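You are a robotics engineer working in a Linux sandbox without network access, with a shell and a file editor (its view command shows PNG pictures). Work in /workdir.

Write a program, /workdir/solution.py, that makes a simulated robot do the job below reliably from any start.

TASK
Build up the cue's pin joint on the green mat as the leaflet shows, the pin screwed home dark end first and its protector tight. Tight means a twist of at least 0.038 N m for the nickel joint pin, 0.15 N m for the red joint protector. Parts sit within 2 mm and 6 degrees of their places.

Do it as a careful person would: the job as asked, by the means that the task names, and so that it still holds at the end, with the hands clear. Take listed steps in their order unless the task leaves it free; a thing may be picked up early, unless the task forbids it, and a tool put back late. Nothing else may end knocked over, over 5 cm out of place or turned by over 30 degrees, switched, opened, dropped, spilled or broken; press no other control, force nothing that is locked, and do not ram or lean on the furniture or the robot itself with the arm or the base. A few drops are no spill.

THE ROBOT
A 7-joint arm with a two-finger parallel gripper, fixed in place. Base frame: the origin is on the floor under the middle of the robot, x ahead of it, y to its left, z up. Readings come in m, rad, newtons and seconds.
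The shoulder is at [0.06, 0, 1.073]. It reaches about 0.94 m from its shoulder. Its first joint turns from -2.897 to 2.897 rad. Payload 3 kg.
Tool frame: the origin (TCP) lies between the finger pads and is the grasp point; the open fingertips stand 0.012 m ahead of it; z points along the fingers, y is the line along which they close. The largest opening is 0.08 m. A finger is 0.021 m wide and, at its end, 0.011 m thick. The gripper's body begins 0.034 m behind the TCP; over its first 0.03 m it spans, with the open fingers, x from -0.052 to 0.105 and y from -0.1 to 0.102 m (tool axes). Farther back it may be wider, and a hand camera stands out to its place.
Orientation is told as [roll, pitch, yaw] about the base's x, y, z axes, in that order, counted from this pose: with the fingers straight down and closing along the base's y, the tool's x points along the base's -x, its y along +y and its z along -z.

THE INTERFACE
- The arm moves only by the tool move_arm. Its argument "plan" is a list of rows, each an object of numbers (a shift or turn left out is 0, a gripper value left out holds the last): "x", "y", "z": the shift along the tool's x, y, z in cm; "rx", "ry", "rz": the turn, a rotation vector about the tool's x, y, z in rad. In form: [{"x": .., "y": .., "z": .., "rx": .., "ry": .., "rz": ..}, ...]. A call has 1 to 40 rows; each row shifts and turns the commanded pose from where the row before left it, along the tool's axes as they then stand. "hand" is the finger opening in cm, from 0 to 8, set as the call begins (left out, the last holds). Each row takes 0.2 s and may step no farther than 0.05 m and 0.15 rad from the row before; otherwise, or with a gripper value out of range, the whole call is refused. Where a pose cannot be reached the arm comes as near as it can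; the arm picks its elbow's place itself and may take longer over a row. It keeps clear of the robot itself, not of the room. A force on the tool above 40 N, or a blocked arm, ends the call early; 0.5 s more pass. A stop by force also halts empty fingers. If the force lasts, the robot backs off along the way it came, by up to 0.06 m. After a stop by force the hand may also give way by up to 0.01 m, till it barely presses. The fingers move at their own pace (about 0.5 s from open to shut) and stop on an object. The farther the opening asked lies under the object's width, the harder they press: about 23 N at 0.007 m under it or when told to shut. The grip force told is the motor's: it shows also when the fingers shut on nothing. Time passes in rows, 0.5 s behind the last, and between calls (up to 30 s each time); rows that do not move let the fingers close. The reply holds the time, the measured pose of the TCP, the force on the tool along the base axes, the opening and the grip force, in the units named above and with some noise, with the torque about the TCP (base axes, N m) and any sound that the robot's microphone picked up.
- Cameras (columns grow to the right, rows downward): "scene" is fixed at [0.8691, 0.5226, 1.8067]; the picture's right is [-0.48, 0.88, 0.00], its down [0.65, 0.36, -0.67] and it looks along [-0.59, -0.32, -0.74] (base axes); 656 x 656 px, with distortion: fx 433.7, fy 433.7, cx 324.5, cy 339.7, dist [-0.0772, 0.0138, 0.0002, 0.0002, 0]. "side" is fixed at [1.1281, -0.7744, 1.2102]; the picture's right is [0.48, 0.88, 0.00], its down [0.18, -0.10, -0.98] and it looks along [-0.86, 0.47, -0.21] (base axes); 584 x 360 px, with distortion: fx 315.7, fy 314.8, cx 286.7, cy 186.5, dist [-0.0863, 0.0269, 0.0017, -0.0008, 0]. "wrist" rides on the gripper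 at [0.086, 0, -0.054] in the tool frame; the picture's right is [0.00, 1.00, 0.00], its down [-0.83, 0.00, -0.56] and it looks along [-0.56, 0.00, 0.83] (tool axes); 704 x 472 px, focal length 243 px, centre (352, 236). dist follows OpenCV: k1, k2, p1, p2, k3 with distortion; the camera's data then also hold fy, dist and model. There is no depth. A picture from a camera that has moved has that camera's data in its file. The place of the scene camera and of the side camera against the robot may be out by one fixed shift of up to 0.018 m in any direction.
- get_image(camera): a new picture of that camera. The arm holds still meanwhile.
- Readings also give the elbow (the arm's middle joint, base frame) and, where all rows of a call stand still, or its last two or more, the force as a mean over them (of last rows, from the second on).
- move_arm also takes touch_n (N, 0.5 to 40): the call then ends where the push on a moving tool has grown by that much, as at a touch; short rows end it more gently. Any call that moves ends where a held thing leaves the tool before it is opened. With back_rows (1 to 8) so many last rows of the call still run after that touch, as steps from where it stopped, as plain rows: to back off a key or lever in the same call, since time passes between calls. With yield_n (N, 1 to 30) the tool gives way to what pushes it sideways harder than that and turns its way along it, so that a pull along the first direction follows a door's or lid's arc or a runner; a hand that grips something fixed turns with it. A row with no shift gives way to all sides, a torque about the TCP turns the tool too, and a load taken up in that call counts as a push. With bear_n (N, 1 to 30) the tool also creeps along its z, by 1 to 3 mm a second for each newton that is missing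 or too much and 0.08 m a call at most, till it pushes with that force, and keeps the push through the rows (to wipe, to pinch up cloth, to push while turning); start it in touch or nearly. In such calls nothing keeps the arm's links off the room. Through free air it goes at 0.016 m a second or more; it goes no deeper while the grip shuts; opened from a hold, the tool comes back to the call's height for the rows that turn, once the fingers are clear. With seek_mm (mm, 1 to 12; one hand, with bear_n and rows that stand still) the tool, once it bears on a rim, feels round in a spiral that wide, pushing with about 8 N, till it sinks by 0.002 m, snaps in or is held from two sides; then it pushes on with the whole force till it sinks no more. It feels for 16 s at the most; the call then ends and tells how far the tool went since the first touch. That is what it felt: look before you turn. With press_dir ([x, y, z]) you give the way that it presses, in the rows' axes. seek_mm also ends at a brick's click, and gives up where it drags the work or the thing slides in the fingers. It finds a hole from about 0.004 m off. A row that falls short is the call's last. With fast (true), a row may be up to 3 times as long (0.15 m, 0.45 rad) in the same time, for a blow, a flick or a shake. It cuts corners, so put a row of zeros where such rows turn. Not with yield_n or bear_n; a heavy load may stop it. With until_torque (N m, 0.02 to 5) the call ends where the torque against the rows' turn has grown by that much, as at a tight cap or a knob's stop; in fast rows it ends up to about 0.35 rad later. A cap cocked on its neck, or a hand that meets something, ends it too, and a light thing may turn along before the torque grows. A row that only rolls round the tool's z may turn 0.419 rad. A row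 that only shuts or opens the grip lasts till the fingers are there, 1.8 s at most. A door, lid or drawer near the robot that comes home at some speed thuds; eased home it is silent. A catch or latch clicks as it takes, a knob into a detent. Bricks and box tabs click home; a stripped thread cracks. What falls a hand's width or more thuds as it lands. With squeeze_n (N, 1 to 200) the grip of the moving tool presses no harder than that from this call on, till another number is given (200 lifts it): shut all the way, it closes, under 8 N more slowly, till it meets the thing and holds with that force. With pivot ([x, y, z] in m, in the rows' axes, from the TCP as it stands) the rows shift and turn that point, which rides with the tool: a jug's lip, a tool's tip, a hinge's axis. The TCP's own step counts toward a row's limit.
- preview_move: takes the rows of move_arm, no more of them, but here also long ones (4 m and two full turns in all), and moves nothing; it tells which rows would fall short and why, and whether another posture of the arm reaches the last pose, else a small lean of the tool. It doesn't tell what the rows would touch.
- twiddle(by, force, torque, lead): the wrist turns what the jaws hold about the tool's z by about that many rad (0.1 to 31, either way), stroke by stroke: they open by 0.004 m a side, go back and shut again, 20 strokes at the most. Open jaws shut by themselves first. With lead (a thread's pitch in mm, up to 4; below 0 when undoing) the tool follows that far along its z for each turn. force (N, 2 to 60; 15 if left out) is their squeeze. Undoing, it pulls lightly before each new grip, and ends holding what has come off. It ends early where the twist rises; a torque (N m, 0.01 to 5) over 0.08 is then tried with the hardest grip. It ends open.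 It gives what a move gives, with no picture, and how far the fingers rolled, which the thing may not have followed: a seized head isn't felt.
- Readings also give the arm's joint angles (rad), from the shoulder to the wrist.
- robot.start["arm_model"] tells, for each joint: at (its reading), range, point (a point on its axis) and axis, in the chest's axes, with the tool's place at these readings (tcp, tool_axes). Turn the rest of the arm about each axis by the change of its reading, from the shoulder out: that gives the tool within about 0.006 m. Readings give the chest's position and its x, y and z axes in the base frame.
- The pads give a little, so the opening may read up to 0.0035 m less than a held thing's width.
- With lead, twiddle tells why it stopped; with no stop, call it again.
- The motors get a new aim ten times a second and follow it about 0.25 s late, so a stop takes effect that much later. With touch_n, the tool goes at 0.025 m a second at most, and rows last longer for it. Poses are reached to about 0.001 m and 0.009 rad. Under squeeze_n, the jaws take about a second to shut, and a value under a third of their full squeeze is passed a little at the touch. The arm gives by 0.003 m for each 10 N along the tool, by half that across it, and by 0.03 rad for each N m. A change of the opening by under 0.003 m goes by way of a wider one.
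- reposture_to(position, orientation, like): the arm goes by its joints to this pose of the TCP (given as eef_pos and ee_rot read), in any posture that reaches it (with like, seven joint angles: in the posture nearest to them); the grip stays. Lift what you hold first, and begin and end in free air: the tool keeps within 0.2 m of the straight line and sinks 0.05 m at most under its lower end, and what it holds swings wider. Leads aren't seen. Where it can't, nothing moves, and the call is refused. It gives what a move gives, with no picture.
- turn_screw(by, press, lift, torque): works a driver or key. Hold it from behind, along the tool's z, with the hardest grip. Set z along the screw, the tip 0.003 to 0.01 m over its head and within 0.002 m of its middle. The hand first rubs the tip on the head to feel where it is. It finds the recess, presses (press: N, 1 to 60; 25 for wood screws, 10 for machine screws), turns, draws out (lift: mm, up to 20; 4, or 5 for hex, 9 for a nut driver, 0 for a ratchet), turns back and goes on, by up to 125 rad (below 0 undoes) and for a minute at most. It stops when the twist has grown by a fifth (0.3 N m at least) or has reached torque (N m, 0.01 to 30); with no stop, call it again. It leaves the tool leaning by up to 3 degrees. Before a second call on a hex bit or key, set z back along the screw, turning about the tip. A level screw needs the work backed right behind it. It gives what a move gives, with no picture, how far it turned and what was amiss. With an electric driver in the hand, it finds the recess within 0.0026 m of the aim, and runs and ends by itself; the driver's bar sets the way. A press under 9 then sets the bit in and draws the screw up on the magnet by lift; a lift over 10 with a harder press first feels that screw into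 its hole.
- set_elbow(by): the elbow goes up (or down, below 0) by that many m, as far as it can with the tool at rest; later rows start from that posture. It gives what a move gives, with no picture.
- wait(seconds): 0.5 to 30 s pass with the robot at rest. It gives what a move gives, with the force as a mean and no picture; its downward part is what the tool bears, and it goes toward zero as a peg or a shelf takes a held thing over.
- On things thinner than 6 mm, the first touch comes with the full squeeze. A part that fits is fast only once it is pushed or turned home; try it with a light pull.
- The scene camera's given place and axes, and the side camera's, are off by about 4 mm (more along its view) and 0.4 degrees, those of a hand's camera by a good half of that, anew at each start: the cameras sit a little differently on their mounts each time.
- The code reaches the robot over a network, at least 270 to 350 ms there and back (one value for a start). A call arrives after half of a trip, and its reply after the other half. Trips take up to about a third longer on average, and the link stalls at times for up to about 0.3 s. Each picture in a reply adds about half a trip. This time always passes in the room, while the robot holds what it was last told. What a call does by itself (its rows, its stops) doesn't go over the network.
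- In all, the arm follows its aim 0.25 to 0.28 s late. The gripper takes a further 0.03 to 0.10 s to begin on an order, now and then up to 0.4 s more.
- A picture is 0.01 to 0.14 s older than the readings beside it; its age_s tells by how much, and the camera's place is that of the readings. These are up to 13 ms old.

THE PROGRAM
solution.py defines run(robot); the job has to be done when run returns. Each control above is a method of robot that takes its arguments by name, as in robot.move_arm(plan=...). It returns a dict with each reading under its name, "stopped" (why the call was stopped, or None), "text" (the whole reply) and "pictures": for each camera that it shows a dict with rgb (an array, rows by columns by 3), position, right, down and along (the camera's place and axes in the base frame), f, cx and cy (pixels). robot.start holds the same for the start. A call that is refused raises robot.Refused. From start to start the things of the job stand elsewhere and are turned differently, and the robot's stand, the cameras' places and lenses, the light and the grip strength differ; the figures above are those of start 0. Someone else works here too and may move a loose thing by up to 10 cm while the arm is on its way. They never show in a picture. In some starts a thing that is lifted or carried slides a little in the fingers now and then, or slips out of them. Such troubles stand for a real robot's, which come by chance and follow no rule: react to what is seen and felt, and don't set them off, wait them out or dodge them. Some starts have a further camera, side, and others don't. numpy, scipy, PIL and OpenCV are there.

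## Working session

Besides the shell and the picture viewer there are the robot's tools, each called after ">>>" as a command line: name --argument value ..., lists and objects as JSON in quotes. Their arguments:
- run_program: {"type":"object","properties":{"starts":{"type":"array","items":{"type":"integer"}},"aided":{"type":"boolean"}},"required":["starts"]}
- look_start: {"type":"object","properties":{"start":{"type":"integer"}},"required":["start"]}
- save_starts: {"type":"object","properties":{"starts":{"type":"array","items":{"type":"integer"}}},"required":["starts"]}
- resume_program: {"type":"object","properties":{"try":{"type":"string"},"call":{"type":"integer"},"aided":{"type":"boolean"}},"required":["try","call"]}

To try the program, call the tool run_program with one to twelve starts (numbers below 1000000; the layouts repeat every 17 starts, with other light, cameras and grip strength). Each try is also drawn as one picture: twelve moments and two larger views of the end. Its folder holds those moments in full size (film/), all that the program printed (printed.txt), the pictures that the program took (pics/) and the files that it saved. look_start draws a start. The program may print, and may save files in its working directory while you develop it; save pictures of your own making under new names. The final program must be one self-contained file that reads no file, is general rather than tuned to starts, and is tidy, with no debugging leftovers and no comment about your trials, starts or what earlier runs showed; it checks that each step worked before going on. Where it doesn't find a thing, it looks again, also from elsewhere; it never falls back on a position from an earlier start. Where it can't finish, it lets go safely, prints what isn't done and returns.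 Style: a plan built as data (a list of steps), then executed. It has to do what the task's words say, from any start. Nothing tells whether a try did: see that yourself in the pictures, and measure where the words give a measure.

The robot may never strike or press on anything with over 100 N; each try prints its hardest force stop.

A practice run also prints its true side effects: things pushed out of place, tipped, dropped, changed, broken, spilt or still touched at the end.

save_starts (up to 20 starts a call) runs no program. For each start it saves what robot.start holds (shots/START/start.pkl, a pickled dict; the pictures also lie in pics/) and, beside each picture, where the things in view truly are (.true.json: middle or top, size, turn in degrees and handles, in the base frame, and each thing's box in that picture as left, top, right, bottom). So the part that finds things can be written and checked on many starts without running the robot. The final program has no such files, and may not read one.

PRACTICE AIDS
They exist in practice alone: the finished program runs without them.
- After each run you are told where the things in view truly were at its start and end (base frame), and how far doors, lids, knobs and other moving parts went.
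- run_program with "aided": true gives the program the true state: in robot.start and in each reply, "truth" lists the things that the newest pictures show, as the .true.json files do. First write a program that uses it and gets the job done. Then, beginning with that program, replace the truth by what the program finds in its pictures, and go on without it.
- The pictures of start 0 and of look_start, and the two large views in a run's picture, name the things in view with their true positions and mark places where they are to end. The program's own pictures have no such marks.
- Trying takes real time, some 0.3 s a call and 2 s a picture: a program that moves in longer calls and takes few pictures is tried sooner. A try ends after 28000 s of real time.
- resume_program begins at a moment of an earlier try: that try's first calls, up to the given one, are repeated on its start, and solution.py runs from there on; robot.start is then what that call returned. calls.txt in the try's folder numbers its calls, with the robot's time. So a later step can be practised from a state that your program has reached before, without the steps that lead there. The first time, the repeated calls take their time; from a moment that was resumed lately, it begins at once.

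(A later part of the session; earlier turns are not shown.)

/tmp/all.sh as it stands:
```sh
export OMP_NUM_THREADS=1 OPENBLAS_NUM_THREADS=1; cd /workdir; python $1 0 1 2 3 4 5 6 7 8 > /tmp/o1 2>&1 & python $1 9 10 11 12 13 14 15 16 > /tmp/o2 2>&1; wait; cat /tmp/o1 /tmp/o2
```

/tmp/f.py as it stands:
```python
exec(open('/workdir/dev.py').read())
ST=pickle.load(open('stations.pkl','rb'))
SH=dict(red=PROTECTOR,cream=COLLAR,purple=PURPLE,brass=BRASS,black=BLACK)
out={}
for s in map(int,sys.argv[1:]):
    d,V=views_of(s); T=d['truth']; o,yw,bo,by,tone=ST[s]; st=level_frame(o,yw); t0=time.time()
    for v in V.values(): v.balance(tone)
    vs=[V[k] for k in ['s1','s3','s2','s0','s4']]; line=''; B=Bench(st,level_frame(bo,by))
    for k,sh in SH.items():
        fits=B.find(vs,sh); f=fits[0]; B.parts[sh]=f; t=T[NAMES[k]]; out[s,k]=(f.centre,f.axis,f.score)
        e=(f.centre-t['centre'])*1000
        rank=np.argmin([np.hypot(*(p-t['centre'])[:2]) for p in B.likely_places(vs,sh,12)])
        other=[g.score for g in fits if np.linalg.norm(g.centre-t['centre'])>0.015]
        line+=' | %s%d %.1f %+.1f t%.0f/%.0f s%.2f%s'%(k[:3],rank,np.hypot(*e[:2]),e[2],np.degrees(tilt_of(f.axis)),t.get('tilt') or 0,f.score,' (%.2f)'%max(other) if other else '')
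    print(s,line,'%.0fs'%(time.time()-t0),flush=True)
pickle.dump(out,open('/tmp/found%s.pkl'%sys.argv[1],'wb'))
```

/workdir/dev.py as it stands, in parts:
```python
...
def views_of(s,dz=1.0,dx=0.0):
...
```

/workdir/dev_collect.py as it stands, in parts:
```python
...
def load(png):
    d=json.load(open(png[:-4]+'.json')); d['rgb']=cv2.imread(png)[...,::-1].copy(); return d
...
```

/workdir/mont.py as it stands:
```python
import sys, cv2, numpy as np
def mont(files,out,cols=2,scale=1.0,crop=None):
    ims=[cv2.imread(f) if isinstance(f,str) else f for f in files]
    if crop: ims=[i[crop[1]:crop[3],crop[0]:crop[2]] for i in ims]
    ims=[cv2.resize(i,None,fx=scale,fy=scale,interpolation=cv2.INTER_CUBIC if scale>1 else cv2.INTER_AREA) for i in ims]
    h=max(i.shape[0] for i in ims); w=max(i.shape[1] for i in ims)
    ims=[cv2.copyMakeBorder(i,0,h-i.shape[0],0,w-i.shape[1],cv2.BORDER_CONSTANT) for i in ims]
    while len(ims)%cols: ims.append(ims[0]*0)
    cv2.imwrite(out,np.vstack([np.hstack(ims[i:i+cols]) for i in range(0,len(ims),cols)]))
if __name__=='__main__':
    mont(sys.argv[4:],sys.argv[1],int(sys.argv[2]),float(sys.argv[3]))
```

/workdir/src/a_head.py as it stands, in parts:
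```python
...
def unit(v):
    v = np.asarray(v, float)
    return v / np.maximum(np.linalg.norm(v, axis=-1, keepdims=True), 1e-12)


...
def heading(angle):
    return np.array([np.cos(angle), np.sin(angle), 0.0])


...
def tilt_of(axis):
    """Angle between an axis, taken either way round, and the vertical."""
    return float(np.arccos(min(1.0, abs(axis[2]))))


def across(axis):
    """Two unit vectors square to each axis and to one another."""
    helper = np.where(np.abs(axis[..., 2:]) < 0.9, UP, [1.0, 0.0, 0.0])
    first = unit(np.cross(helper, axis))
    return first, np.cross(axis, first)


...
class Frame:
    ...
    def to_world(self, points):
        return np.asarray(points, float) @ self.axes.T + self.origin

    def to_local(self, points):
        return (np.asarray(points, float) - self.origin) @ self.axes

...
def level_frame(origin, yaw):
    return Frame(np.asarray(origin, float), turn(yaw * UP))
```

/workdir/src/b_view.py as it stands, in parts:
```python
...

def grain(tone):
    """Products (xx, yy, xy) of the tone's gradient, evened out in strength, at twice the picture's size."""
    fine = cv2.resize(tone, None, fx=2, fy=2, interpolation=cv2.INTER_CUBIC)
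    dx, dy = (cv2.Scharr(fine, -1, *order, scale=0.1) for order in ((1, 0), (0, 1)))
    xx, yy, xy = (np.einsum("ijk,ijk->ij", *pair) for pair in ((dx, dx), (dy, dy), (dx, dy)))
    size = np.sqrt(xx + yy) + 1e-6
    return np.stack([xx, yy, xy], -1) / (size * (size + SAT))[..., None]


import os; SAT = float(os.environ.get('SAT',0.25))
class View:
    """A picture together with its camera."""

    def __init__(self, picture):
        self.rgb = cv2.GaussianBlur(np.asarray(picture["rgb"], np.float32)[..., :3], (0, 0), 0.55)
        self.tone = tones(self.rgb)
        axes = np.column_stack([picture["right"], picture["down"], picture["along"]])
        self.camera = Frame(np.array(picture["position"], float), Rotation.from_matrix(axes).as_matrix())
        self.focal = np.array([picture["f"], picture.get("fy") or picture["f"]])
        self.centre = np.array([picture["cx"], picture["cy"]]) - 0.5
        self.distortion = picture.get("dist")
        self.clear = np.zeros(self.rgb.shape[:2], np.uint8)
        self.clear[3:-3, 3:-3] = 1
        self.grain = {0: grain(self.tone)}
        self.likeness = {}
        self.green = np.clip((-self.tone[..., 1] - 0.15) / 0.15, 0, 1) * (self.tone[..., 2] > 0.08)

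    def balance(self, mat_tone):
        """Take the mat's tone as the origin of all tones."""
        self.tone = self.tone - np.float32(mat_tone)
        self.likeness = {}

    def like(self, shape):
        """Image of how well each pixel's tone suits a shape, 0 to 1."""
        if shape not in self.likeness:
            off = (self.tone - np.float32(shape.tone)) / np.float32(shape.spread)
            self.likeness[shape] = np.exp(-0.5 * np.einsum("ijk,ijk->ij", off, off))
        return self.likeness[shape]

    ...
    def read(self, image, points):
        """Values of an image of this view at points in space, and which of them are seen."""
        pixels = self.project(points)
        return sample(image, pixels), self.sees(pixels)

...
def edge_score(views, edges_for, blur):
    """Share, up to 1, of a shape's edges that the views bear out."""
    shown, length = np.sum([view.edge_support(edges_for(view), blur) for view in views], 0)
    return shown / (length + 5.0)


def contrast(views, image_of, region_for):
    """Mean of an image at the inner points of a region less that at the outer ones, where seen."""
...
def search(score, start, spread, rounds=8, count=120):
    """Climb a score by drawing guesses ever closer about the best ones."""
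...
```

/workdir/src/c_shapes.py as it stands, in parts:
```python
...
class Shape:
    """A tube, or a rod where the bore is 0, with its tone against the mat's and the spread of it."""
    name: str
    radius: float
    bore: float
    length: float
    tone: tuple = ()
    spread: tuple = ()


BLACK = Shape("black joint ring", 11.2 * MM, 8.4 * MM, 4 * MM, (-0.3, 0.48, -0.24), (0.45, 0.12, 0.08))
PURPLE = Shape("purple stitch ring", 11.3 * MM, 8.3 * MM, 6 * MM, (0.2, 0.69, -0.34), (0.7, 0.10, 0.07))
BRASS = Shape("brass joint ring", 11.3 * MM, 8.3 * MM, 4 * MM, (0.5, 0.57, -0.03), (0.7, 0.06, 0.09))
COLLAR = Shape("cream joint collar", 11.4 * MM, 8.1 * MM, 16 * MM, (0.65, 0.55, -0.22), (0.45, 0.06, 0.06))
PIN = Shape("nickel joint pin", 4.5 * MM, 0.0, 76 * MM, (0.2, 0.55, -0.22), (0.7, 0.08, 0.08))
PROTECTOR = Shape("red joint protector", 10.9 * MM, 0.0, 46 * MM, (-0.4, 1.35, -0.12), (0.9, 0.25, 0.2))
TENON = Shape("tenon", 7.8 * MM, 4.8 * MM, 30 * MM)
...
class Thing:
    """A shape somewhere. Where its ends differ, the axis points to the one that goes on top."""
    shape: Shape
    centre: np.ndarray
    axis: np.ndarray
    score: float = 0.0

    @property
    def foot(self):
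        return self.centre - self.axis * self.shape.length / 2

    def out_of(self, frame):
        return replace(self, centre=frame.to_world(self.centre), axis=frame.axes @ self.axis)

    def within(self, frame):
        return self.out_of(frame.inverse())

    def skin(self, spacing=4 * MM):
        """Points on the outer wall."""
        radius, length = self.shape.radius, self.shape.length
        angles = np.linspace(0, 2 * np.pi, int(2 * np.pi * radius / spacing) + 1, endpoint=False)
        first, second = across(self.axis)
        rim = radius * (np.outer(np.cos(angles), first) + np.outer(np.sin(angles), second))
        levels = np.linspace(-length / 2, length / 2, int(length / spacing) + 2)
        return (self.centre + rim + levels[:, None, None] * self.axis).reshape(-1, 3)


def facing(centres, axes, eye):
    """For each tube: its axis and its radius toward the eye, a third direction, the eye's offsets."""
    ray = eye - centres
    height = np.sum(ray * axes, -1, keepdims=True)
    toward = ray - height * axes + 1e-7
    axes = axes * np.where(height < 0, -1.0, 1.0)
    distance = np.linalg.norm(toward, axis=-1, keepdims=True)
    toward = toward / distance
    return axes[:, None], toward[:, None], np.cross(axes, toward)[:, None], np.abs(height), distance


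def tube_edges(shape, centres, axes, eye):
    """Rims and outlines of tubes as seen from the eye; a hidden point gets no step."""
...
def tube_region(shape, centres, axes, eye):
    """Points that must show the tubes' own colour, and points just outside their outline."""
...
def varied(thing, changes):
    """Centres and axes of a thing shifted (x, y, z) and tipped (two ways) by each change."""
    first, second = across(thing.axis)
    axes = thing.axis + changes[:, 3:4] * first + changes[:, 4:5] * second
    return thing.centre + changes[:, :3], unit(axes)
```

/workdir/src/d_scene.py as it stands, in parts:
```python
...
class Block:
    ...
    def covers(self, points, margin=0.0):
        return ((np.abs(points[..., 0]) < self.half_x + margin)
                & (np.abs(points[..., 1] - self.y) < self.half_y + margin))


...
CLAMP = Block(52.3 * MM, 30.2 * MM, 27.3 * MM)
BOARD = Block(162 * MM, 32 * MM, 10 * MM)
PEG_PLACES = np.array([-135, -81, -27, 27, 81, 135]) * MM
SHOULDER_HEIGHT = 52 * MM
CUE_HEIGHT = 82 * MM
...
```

```bash
cd /workdir; cat > src/e_parts.py <<'EOF'
# --------------------------------------------------------------------------
# Finding the parts
# --------------------------------------------------------------------------

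FOUND_SCORE = 0.42


def match_score(views, shape, centres, axes, blur=0):
    """How well tubes suit the views, in outline and in colour."""
    outline = edge_score(views, lambda view: tube_edges(shape, centres, axes, view.camera.origin), blur)
    colour = contrast(views, lambda view: view.like(shape),
                      lambda view: tube_region(shape, centres, axes, view.camera.origin))
    return outline + 0.2 * np.sqrt(np.maximum(colour, 0))


def refit(views, thing, spread, blurs=(1.0, 0)):
    """The thing at its best match nearby; spread is that of x, y, z and the two ways of tipping."""
    change, spread = np.zeros(5), np.maximum(spread, 1e-9)
    for stage, blur in enumerate(blurs):
        def score(changes):
            return (match_score(views, thing.shape, *varied(thing, changes), blur)
                    - 0.003 * np.sum((changes / spread) ** 2, -1))
        change, _ = search(score, change, spread * 0.4 ** stage, rounds=7, count=96)
    centres, axes = varied(thing, change[None])
    return Thing(thing.shape, centres[0], axes[0], float(match_score(views, thing.shape, centres, axes)[0]))


def foot_darkness(views, thing):
    """How much darker the foot end is than the other: the protector's bore, the pin's dark end."""
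    darkness = []
    for way in (-thing.axis, thing.axis):
        end = thing.centre + way * thing.shape.length / 2
        if thing.shape is PIN:
            points, facing_views = end - np.outer(np.linspace(4, 16, 7) * MM, way), views
        else:
            points = end + 2 * MM * np.concatenate([across(way), np.negative(across(way))])
            facing_views = [view for view in views if unit(view.camera.origin - end) @ way > 0.2]
        readings = [view.read(view.tone, points) for view in facing_views]
        values = [tone[0] for tones_read, seen in readings for tone in tones_read[seen]]
        darkness.append(-np.median(values) if values else np.nan)
    return darkness[0] - darkness[1]


def ring_response(views, points, step):
    """For a level grid of points: how clearly a circle of the rings' size shows about each."""
    x, y = step * np.mgrid[-10:11, -10:11][::-1]
    radius = np.hypot(x, y) + 1e-9
    band = np.exp(-0.5 * ((radius - BRASS.radius + 1 * MM) / (1.5 * MM)) ** 2) / radius ** 2
    kernels = band * (x * x - y * y), band * 2 * x * y
    total = 0.0
    for view in views:
        tone, seen = view.read(view.tone, points)
        xx, yy, xy = np.moveaxis(grain(tone) * seen[..., None], -1, 0)
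        total = total + cv2.filter2D(xx - yy, -1, kernels[0]) + cv2.filter2D(2 * xy, -1, kernels[1])
    return total / len(views) / np.sum(band * radius ** 2)


class Bench:
    """What is known of the work place: the station, the parts board and the loose parts."""

    STEP = 1.5 * MM
    GRID = np.stack(np.meshgrid(np.arange(-0.30, 0.30, STEP), np.arange(-0.27, 0.12, STEP), [0.0]), -1)[:, :, 0]

    def __init__(self, station, board):
        self.station, self.board = station, board
        self.parts = {}

    def others(self, shape):
        return [thing for thing in self.parts.values() if thing.shape is not shape]

    def floor(self, points):
        """Height of the surface under points."""
        on_board = BOARD.covers(self.board.to_local(points))
        on_clamp = CLAMP.covers(self.station.to_local(points))
        return self.station.origin[2] + BOARD.height * on_board + CLAMP.height * on_clamp

    def grounded(self, shape, centres, axes):
        """Centres raised or lowered until the tubes touch the surface under their lowest point."""
        upright = np.abs(axes[..., 2:])
        downhill = unit(axes * axes[..., 2:] - UP) * (upright < 0.999)
        heights = self.floor(centres + shape.radius * downhill * upright) + resting_height(shape, axes)
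        return centres * [1, 1, 0] + UP * heights[..., None]

    def rating(self, thing):
        """A thing's score, less something for a pose in which it would hardly rest."""
        tilt = tilt_of(thing.axis)
        gap = abs(thing.centre - self.grounded(thing.shape, thing.centre, thing.axis))[2]
        propped = BOARD.covers(self.board.to_local(thing.centre), 15 * MM) or any(
            np.linalg.norm(thing.centre - other.centre) < 26 * MM for other in self.others(thing.shape))
        if thing.lying:
            doubt = 0.2 if thing.shape.thin else 0.0 if tilt > 1.56 else 0.03
        else:
            doubt = 0.0 if tilt < 0.01 else 0.03 if propped else 0.2
        return thing.score - doubt - 20 * max(0.0, gap - 3 * MM)

    def settle(self, views, thing):
        """Fit a thing freely, and again as standing or lying level if it nearly does."""
        fits = [refit(views, thing, [2.5 * MM, 2.5 * MM, 2 * MM, 0.15, 0.15])]
        centre, tilt = fits[0].centre, tilt_of(fits[0].axis)
        if not 0.3 < tilt < 1.3:
            axis = unit(fits[0].axis * [1, 1, 0]) if tilt > 1 else UP
            level = Thing(thing.shape, self.grounded(thing.shape, centre, axis), axis)
            fits.append(refit(views, level, [2 * MM, 2 * MM, 0, 0.08 * (tilt > 1), 0]))
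        return max(fits, key=self.rating)

    def peaks(self, response, count):
        """The places on the bench where a response on the grid is highest."""
        places = []
        for _ in range(count):
            place = self.GRID[np.unravel_index(np.argmax(response), response.shape)]
            places.append(self.station.to_world(place))
            response = np.where(np.linalg.norm(self.GRID - place, axis=-1) < 0.018, -np.inf, response)
        return places

    def coloured_places(self, views, shape, count):
        """Places about the mat where the shape's colour gathers in all the views."""
        distance = self.STEP * np.hypot(*np.mgrid[-13:14, -13:14])
        inside = (distance < shape.radius + 1 * MM) & (distance > shape.bore - 3 * MM)
        outside = distance > shape.radius + 5 * MM
        responses = []
        for height in np.array([4, 9, 14, 20]) * MM:
            points = self.station.to_world(self.GRID + height * UP)
            values, seen = np.array([view.read(view.like(shape), points) for view in views]).swapaxes(0, 1)
            agreed = (np.sum(np.sqrt(values) * seen, 0) / (seen.sum(0) + 0.5)) ** 2
            within, around = (cv2.filter2D(agreed, -1, mask / mask.sum()) for mask in (inside, outside))
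            responses.append((within - around) / (around + 0.03))
        return self.peaks(np.max(responses, 0), count)

    def round_places(self, views, count):
        """Places about the mat where something round and flat lies, whatever its colour."""
        points = self.station.to_world(self.GRID)
        points[..., 2] = self.floor(points) + 3 * MM
        return self.peaks(ring_response(views, points, self.STEP), count)

    def likely_pose(self, views, shape, place, tilts):
        """The best pose of a shape near a place, at one of the given tilts."""
        count, step = (1, 1.5) if max(tilts) == 0 else (8, 3) if max(tilts) < 1 else (15, 3)
        shifts = np.mgrid[-6:6.1:step, -6:6.1:step, 0:1].reshape(3, -1).T * MM
        axes = [np.cos(tilt) * UP + np.sin(tilt) * heading(self.board.yaw + 2 * np.pi * k / count)
                for tilt in tilts for k in range(count)]
        centres, axes = np.tile(place + shifts, (len(axes), 1)), np.repeat(axes, len(shifts), 0)
        centres = self.grounded(shape, centres, axes)
        scores = match_score(views, shape, centres, axes, blur=0.6)
        best = np.argmax(scores)
        return Thing(shape, centres[best], axes[best], scores[best])

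    def candidates(self, views, shape, round_places):
        """Matches for a shape that are none of the other known parts, the best first."""
        def ranked(things):
            free = [thing for thing in things
                    if all(np.linalg.norm(thing.centre - other.centre) > 9 * MM for other in self.others(shape))]
            return sorted(free, key=self.rating, reverse=True)

        if shape is PIN:
            holder = self.board.to_world([HOLDER_PLACE, 0, BOARD.height + PIN.length / 2])
            standing = refit(views, Thing(PIN, holder, UP), [1.5 * MM, 1.5 * MM, 0, 0, 0])
            if standing.score > FOUND_SCORE:
                return [standing]
        ways = [[0.0], [0.5, 0.8]] + [[np.pi / 2]] * (not shape.thin)
        poses = [self.likely_pose(views, shape, place, tilts)
                 for place in self.coloured_places(views, shape, 6) for tilts in ways]
        poses += [self.likely_pose(views, shape, place, [0.0]) for place in round_places if shape.thin]
        return ranked(self.settle(views, pose) for pose in ranked(poses)[:4])
EOF
python - <<'EOF'
p='/workdir/src/b_view.py'; t=open(p).read()
a=t.index('def grain'); b=t.index('class View')
t=t[:a]+'''def grain(tone):
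    """Products (xx, yy, xy) of the tone's gradient, evened out in strength."""
    dx, dy = (cv2.Scharr(tone, -1, *order, scale=0.1) for order in ((1, 0), (0, 1)))
    xx, yy, xy = (np.einsum("ijk,ijk->ij", *pair) for pair in ((dx, dx), (dy, dy), (dx, dy)))
    size = np.sqrt(xx + yy) + 1e-6
    return np.stack([xx, yy, xy], -1) / (size * (size + 0.25))[..., None]


'''+t[b:]
t=t.replace("        self.grain = {0: grain(self.tone)}\n","        self.grain = {0: grain(cv2.resize(self.tone, None, fx=2, fy=2, interpolation=cv2.INTER_CUBIC))}\n")
open(p,'w').write(t)
p='/workdir/src/c_shapes.py'; t=open(p).read()
t=t.replace('''    spread: tuple = ()

''','''    spread: tuple = ()

    @property
    def thin(self):
        return self.length < self.radius

''')
t=t.replace('''    def out_of(''','''    @property
    def lying(self):
        return tilt_of(self.axis) > 1.0

    def out_of(''')
t=t.replace('''def facing(''','''def resting_height(shape, axes):
    """Height of a shape's centre over the plane that it touches."""
    upright = np.abs(axes[..., 2])
    return shape.length / 2 * upright + shape.radius * np.sqrt(np.maximum(1 - upright ** 2, 0))


def facing(''')
t=t.replace("10.9 * MM, 0.0, 46 * MM","10.9 * MM, 0.0, 47 * MM")
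open(p,'w').write(t)
p='/workdir/src/d_scene.py'; t=open(p).read()
t=t.replace("SHOULDER_HEIGHT =","HOLDER_PLACE = 81 * MM\nSHOULDER_HEIGHT =")
open(p,'w').write(t)
p='/tmp/f.py'; t=open(p).read()
t=t.replace("black=BLACK)","black=BLACK,nickel=PIN)").replace("B=Bench(st,level_frame(bo,by))","B=Bench(st,level_frame(bo,by)); rp=B.round_places(vs,10)").replace("B.find(vs,sh)","B.candidates(vs,sh,rp)")
t=t.replace("rank=np.argmin([np.hypot(*(p-t['centre'])[:2]) for p in B.likely_places(vs,sh,12)])","rank=([i for i,p in enumerate(rp) if np.hypot(*(p-t['centre'])[:2])<.006]+[-1])[0]").replace("[g.score for g","[B.rating(g) for g")
open(p,'w').write(t)
EOF
bash /tmp/all.sh /tmp/f.py | sed 's/ t0\/0//g'
```

```text
0  | red-1 1.4 -0.5 t90/90 s0.79 (0.45) | cre-1 1.0 -1.0 t29/31 s0.77 (0.47) | pur2 0.9 -0.4 s0.73 (0.61) | bra1 0.8 -0.4 s0.81 (0.66) | bla0 0.5 -0.4 s0.79 (0.32) | nic8 0.7 -0.4 s0.50 13s
1  | red1 1.2 -1.0 s0.72 (0.45) | cre-1 0.0 -0.5 s0.67 (0.49) | pur0 1.0 -0.5 s0.67 (0.49) | bra2 0.8 +2.1 t27/28 s0.66 (0.51) | bla4 1.5 -0.5 s0.59 (0.36) | nic9 0.1 -0.5 s0.48 12s
2  | red4 0.4 -1.0 s0.80 (0.40) | cre3 0.7 -0.5 s0.82 (0.52) | pur2 0.3 -0.5 s0.69 (0.66) | bra0 0.5 -0.5 s0.81 (0.56) | bla1 0.2 -0.5 s0.68 (0.42) | nic-1 0.7 -0.5 s0.51 12s
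3  | red-1 2.3 -0.8 s0.66 | cre3 1.2 -0.1 t11/11 s0.71 (0.43) | pur1 1.4 -0.3 s0.63 (0.60) | bra0 0.6 -0.3 s0.73 (0.45) | bla2 0.2 -1.1 t27/27 s0.66 (0.34) | nic4 1.2 -0.3 s0.47 12s
4  | red1 0.3 -1.0 s0.74 (0.52) | cre-1 0.6 -0.1 t90/90 s0.65 | pur6 144.8 -6.5 t0/40 s0.56 (0.56) | bra2 117.3 -6.5 t13/0 s0.42 (0.39) | bla0 282.4 -0.5 s0.37 (0.37) | nic5 1.3 -0.5 s0.47 11s
5  | red3 0.7 -0.9 s0.78 (0.49) | cre-1 0.5 -0.4 s0.75 (0.49) | pur2 0.4 -0.4 s0.68 (0.63) | bra0 0.2 -0.4 s0.81 (0.49) | bla1 0.9 -0.4 s0.56 (0.45) | nic6 0.5 -0.4 s0.50 12s
6  | red2 0.4 -0.8 s0.77 (0.58) | cre-1 0.4 +0.5 s0.78 (0.47) | pur1 0.4 -0.3 s0.74 (0.55) | bra9 210.3 +0.6 s0.58 (0.58) | bla0 211.1 -0.3 s0.51 (0.51) | nic8 0.4 -0.3 s0.50 12s
7  | red3 0.8 -0.5 s0.75 (0.50) | cre1 0.4 +0.7 t1/0 s0.81 (0.39) | pur2 0.4 +0.0 s0.66 (0.56) | bra0 0.8 +0.0 s0.74 (0.43) | bla5 0.3 +1.1 t30/28 s0.56 (0.44) | nic8 0.5 +0.0 s0.48 11s
8  | red3 1.3 -1.1 s0.83 (0.49) | cre4 0.5 -0.6 s0.83 (0.42) | pur2 0.5 -0.6 s0.77 (0.56) | bra0 0.4 -0.6 s0.74 (0.57) | bla1 0.8 -0.6 s0.72 (0.44) | nic-1 0.9 -0.6 s0.52 12s
9  | red4 1.4 -0.1 s0.69 (0.43) | cre3 2.1 +1.9 s0.80 (0.48) | pur2 1.3 +0.4 s0.68 (0.63) | bra0 1.0 +0.4 s0.77 (0.54) | bla1 0.7 +0.4 s0.66 (0.33) | nic-1 2.2 +0.4 s0.47 13s
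10  | red3 0.3 -1.1 s0.73 (0.38) | cre4 0.2 -0.6 s0.74 (0.46) | pur1 0.9 -0.6 s0.72 (0.56) | bra2 0.7 -0.6 s0.73 (0.51) | bla0 0.3 -0.6 s0.63 (0.39) | nic-1 0.1 -0.6 s0.47 13s
11  | red3 1.0 -0.5 s0.81 (0.44) | cre5 1.1 +0.0 s0.77 (0.32) | pur2 0.9 +0.0 s0.70 (0.68) | bra0 0.7 +0.0 s0.84 (0.58) | bla1 0.5 +0.0 s0.72 (0.43) | nic9 0.6 +0.0 s0.46 12s
12  | red3 0.8 -1.0 s0.81 (0.50) | cre-1 0.4 -0.5 s0.72 (0.47) | pur2 1.2 -0.5 s0.69 (0.62) | bra0 0.3 -0.5 s0.83 (0.62) | bla1 0.9 -0.5 s0.76 (0.40) | nic7 1.2 -0.5 s0.52 12s
13  | red2 1.3 -0.4 s0.80 (0.41) | cre3 1.2 +0.1 s0.77 (0.43) | pur4 1.2 +0.1 s0.69 (0.57) | bra1 204.5 -9.9 s0.60 (0.60) | bla0 205.8 +10.1 s0.49 (0.49) | nic-1 0.9 +0.1 s0.51 12s
14  | red5 0.6 -0.7 s0.81 (0.48) | cre-1 1.3 -0.2 s0.71 (0.40) | pur1 0.4 -0.2 s0.72 (0.63) | bra2 0.5 +0.8 t45/45 s0.69 (0.65) | bla0 0.9 -0.2 s0.79 (0.37) | nic9 0.2 -0.2 s0.53 11s
15  | red2 0.8 -0.5 s0.83 (0.46) | cre-1 0.3 +1.2 t27/31 s0.75 (0.42) | pur7 120.3 -5.0 t0/32 s0.63 (0.63) | bra1 0.1 -0.0 s0.62 (0.45) | bla0 121.7 +9.2 t37/0 s0.60 (0.57) | nic9 0.7 -0.0 s0.49 10s
16  | red2 0.6 -0.8 s0.82 (0.47) | cre5 0.4 -0.3 s0.77 (0.45) | pur1 0.7 -0.3 s0.70 (0.66) | bra0 0.6 -0.3 s0.81 (0.60) | bla3 0.3 -0.3 s0.70 (0.43) | nic-1 0.7 -0.3 s0.50 12s
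```

```bash
cd /workdir; cat > /tmp/c.py <<'EOF'
exec(open('/workdir/dev.py').read())
ST=pickle.load(open('stations.pkl','rb')); P=pickle.load(open('poses.pkl','rb'))
SH=dict(cream=COLLAR,purple=PURPLE,brass=BRASS,black=BLACK)
import collections; R=collections.defaultdict(list)
for s in range(17):
    d,V=views_of(s); o,yw,bo,by,tone=ST[s]
    for v in V.values(): v.balance(tone)
    for k,sh in SH.items():
      for nm,vs in (('far',[V[q] for q in ['s1','s3','s2','s0','s4']]),('near',[V[k+'0'],V[k+'1']])):
        t=refit(vs,Thing(sh,np.array(P[s,k][0]),np.array(P[s,k][1])),[.001,.001,.001,.03,.03],(0,))
        c=t.centre[None];a=t.axis[None]
        R[k,nm].append([contrast(vs, lambda view: view.like(o),lambda view: tube_region(sh, c, a, view.camera.origin))[0] for o in SH.values()]+[t.score])
for (k,nm),r in R.items():
    r=np.array(r); i=list(SH).index(k); riv=np.delete(r[:,:4],i,1).max(1)
    print(k,nm,'mean',r.mean(0),'min own %.2f'%r[:,i].min(),'max',r.max(0)[:4],'worst margin %.2f'%(r[:,i]-riv).min(),'min score %.2f'%r[:,4].min())
EOF
python /tmp/c.py
```

```text
cream far mean [0.48 0.06 0.12 0.12 0.76] min own 0.21 max [0.59 0.09 0.16 0.19] worst margin 0.10 min score 0.65
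cream near mean [0.54 0.07 0.11 0.12 0.82] min own 0.33 max [0.64 0.1  0.16 0.18] worst margin 0.18 min score 0.72
purple far mean [ 0.23  0.44 -0.    0.07  0.7 ] min own 0.25 max [0.37 0.58 0.02 0.14] worst margin -0.12 min score 0.54
purple near mean [ 0.14  0.45 -0.    0.03  0.73] min own 0.35 max [0.19 0.54 0.01 0.06] worst margin 0.21 min score 0.60
brass far mean [0.08 0.   0.43 0.   0.72] min own 0.12 max [0.23 0.01 0.68 0.02] worst margin 0.10 min score 0.38
brass near mean [ 0.02 -0.    0.39 -0.01  0.78] min own 0.20 max [0.13 0.   0.58 0.01] worst margin 0.16 min score 0.53
black far mean [ 0.06  0.07 -0.01  0.4   0.69] min own 0.13 max [0.15 0.16 0.01 0.59] worst margin 0.06 min score 0.56
black near mean [ 0.07  0.13 -0.01  0.51  0.73] min own 0.34 max [0.14 0.19 0.01 0.64] worst margin 0.18 min score 0.58
```

```bash
cd /workdir; python - <<'EOF'
p='/workdir/src/e_parts.py'; t=open(p).read()
a=t.index('def match_score'); b=t.index('def refit')
t=t[:a]+'''def colour_score(views, colour, shape, centres, axes):
    """How well tubes of a shape show the colour of a (possibly other) shape."""
    return np.maximum(0, contrast(views, lambda view: view.like(colour),
                                  lambda view: tube_region(shape, centres, axes, view.camera.origin)))


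def match_score(views, shape, centres, axes, blur=0):
    """How well tubes suit the views, in outline and in colour."""
    outline = edge_score(views, lambda view: tube_edges(shape, centres, axes, view.camera.origin), blur)
    return outline + 0.2 * np.sqrt(colour_score(views, shape, shape, centres, axes))


def scored(views, shape, centre, axis):
    """A thing with its match score, lowered where the colour is rather that of another ring."""
    pose = shape, centre[None], axis[None]
    own = colour_score(views, shape, *pose)[0]
    rival = max(colour_score(views, colour, *pose)[0] for colour in (BLACK, PURPLE, BRASS, shape)) if shape.thin else own
    return Thing(shape, centre, axis, match_score(views, *pose)[0] - 0.25 * (rival - own) / (rival + 0.02))


'''+t[b:]
t=t.replace("    return Thing(thing.shape, centres[0], axes[0], float(match_score(views, thing.shape, centres, axes)[0]))","    return scored(views, thing.shape, centres[0], axes[0])")
t=t.replace('''        scores = match_score(views, shape, centres, axes, blur=0.6)
        best = np.argmax(scores)
        return Thing(shape, centres[best], axes[best], scores[best])''','''        best = np.argmax(match_score(views, shape, centres, axes, blur=0.6))
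        return scored(views, shape, centres[best], axes[best])''')
t=t.replace("FOUND_SCORE = 0.42","FOUND_SCORE = 0.38")
open(p,'w').write(t)
EOF
bash /tmp/all.sh /tmp/f.py | sed 's/ t0\/0//g' | cut -d'|' -f1,4-6
```

```text
0  | pur2 0.9 -0.4 s0.73 (0.42) | bra1 0.8 -0.4 s0.81 (0.43) | bla0 0.5 -0.4 s0.79 (0.32) 
1  | pur0 1.0 -0.5 s0.67 (0.20) | bra2 0.8 +2.1 t27/28 s0.66 (0.36) | bla4 1.5 -0.5 s0.59 (0.36) 
2  | pur2 0.3 -0.5 s0.69 (0.42) | bra0 0.5 -0.5 s0.81 (0.42) | bla1 0.2 -0.5 s0.68 (0.39) 
3  | pur1 1.4 -0.3 s0.63 (0.36) | bra0 0.6 -0.3 s0.73 (0.45) | bla2 0.2 -1.1 t27/27 s0.66 (0.30) 
4  | pur6 1.5 +2.5 t45/40 s0.54 (0.35) | bra2 95.2 +5.4 t54/0 s0.44 (0.41) | bla0 0.3 -0.5 s0.67 
5  | pur2 0.4 -0.4 s0.68 (0.39) | bra0 0.2 -0.4 s0.81 (0.49) | bla1 0.9 -0.4 s0.56 (0.31) 
6  | pur1 0.4 -0.3 s0.74 (0.43) | bra9 0.8 -0.3 s0.57 (0.45) | bla0 0.2 +0.5 s0.68 (0.33) 
7  | pur2 0.4 +0.0 s0.66 (0.42) | bra0 0.8 +0.0 s0.74 (0.43) | bla5 0.3 +1.1 t30/28 s0.56 (0.44) 
8  | pur2 0.5 -0.6 s0.77 (0.22) | bra0 0.4 -0.6 s0.74 (0.46) | bla1 0.8 -0.6 s0.72 (0.30) 
9  | pur2 1.3 +0.4 s0.68 (0.43) | bra0 1.0 +0.4 s0.77 (0.33) | bla1 0.7 +0.4 s0.66 (0.33) 
10  | pur1 0.9 -0.6 s0.72 (0.34) | bra2 0.7 -0.6 s0.73 (0.36) | bla0 0.3 -0.6 s0.63 (0.39) 
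11  | pur2 0.9 +0.0 s0.70 (0.44) | bra0 0.7 +0.0 s0.84 (0.45) | bla1 0.5 +0.0 s0.72 (0.31) 
12  | pur2 1.2 -0.5 s0.69 (0.38) | bra0 0.3 -0.5 s0.83 (0.42) | bla1 0.9 -0.5 s0.76 (0.40) 
13  | pur4 1.2 +0.1 s0.69 (0.38) | bra1 1.2 +0.1 s0.57 (0.43) | bla0 1.1 +0.1 s0.75 (0.40) 
14  | pur1 0.4 -0.2 s0.72 (0.45) | bra2 0.5 +0.8 t45/45 s0.69 (0.38) | bla0 0.9 -0.2 s0.79 (0.35) 
15  | pur7 0.2 +1.1 t32/32 s0.63 (0.43) | bra1 0.1 -0.0 s0.62 (0.45) | bla0 0.5 -0.0 s0.77 (0.31) 
16  | pur1 0.7 -0.3 s0.70 (0.43) | bra0 0.6 -0.3 s0.81 (0.45) | bla3 0.3 -0.3 s0.70 (0.29) 
```

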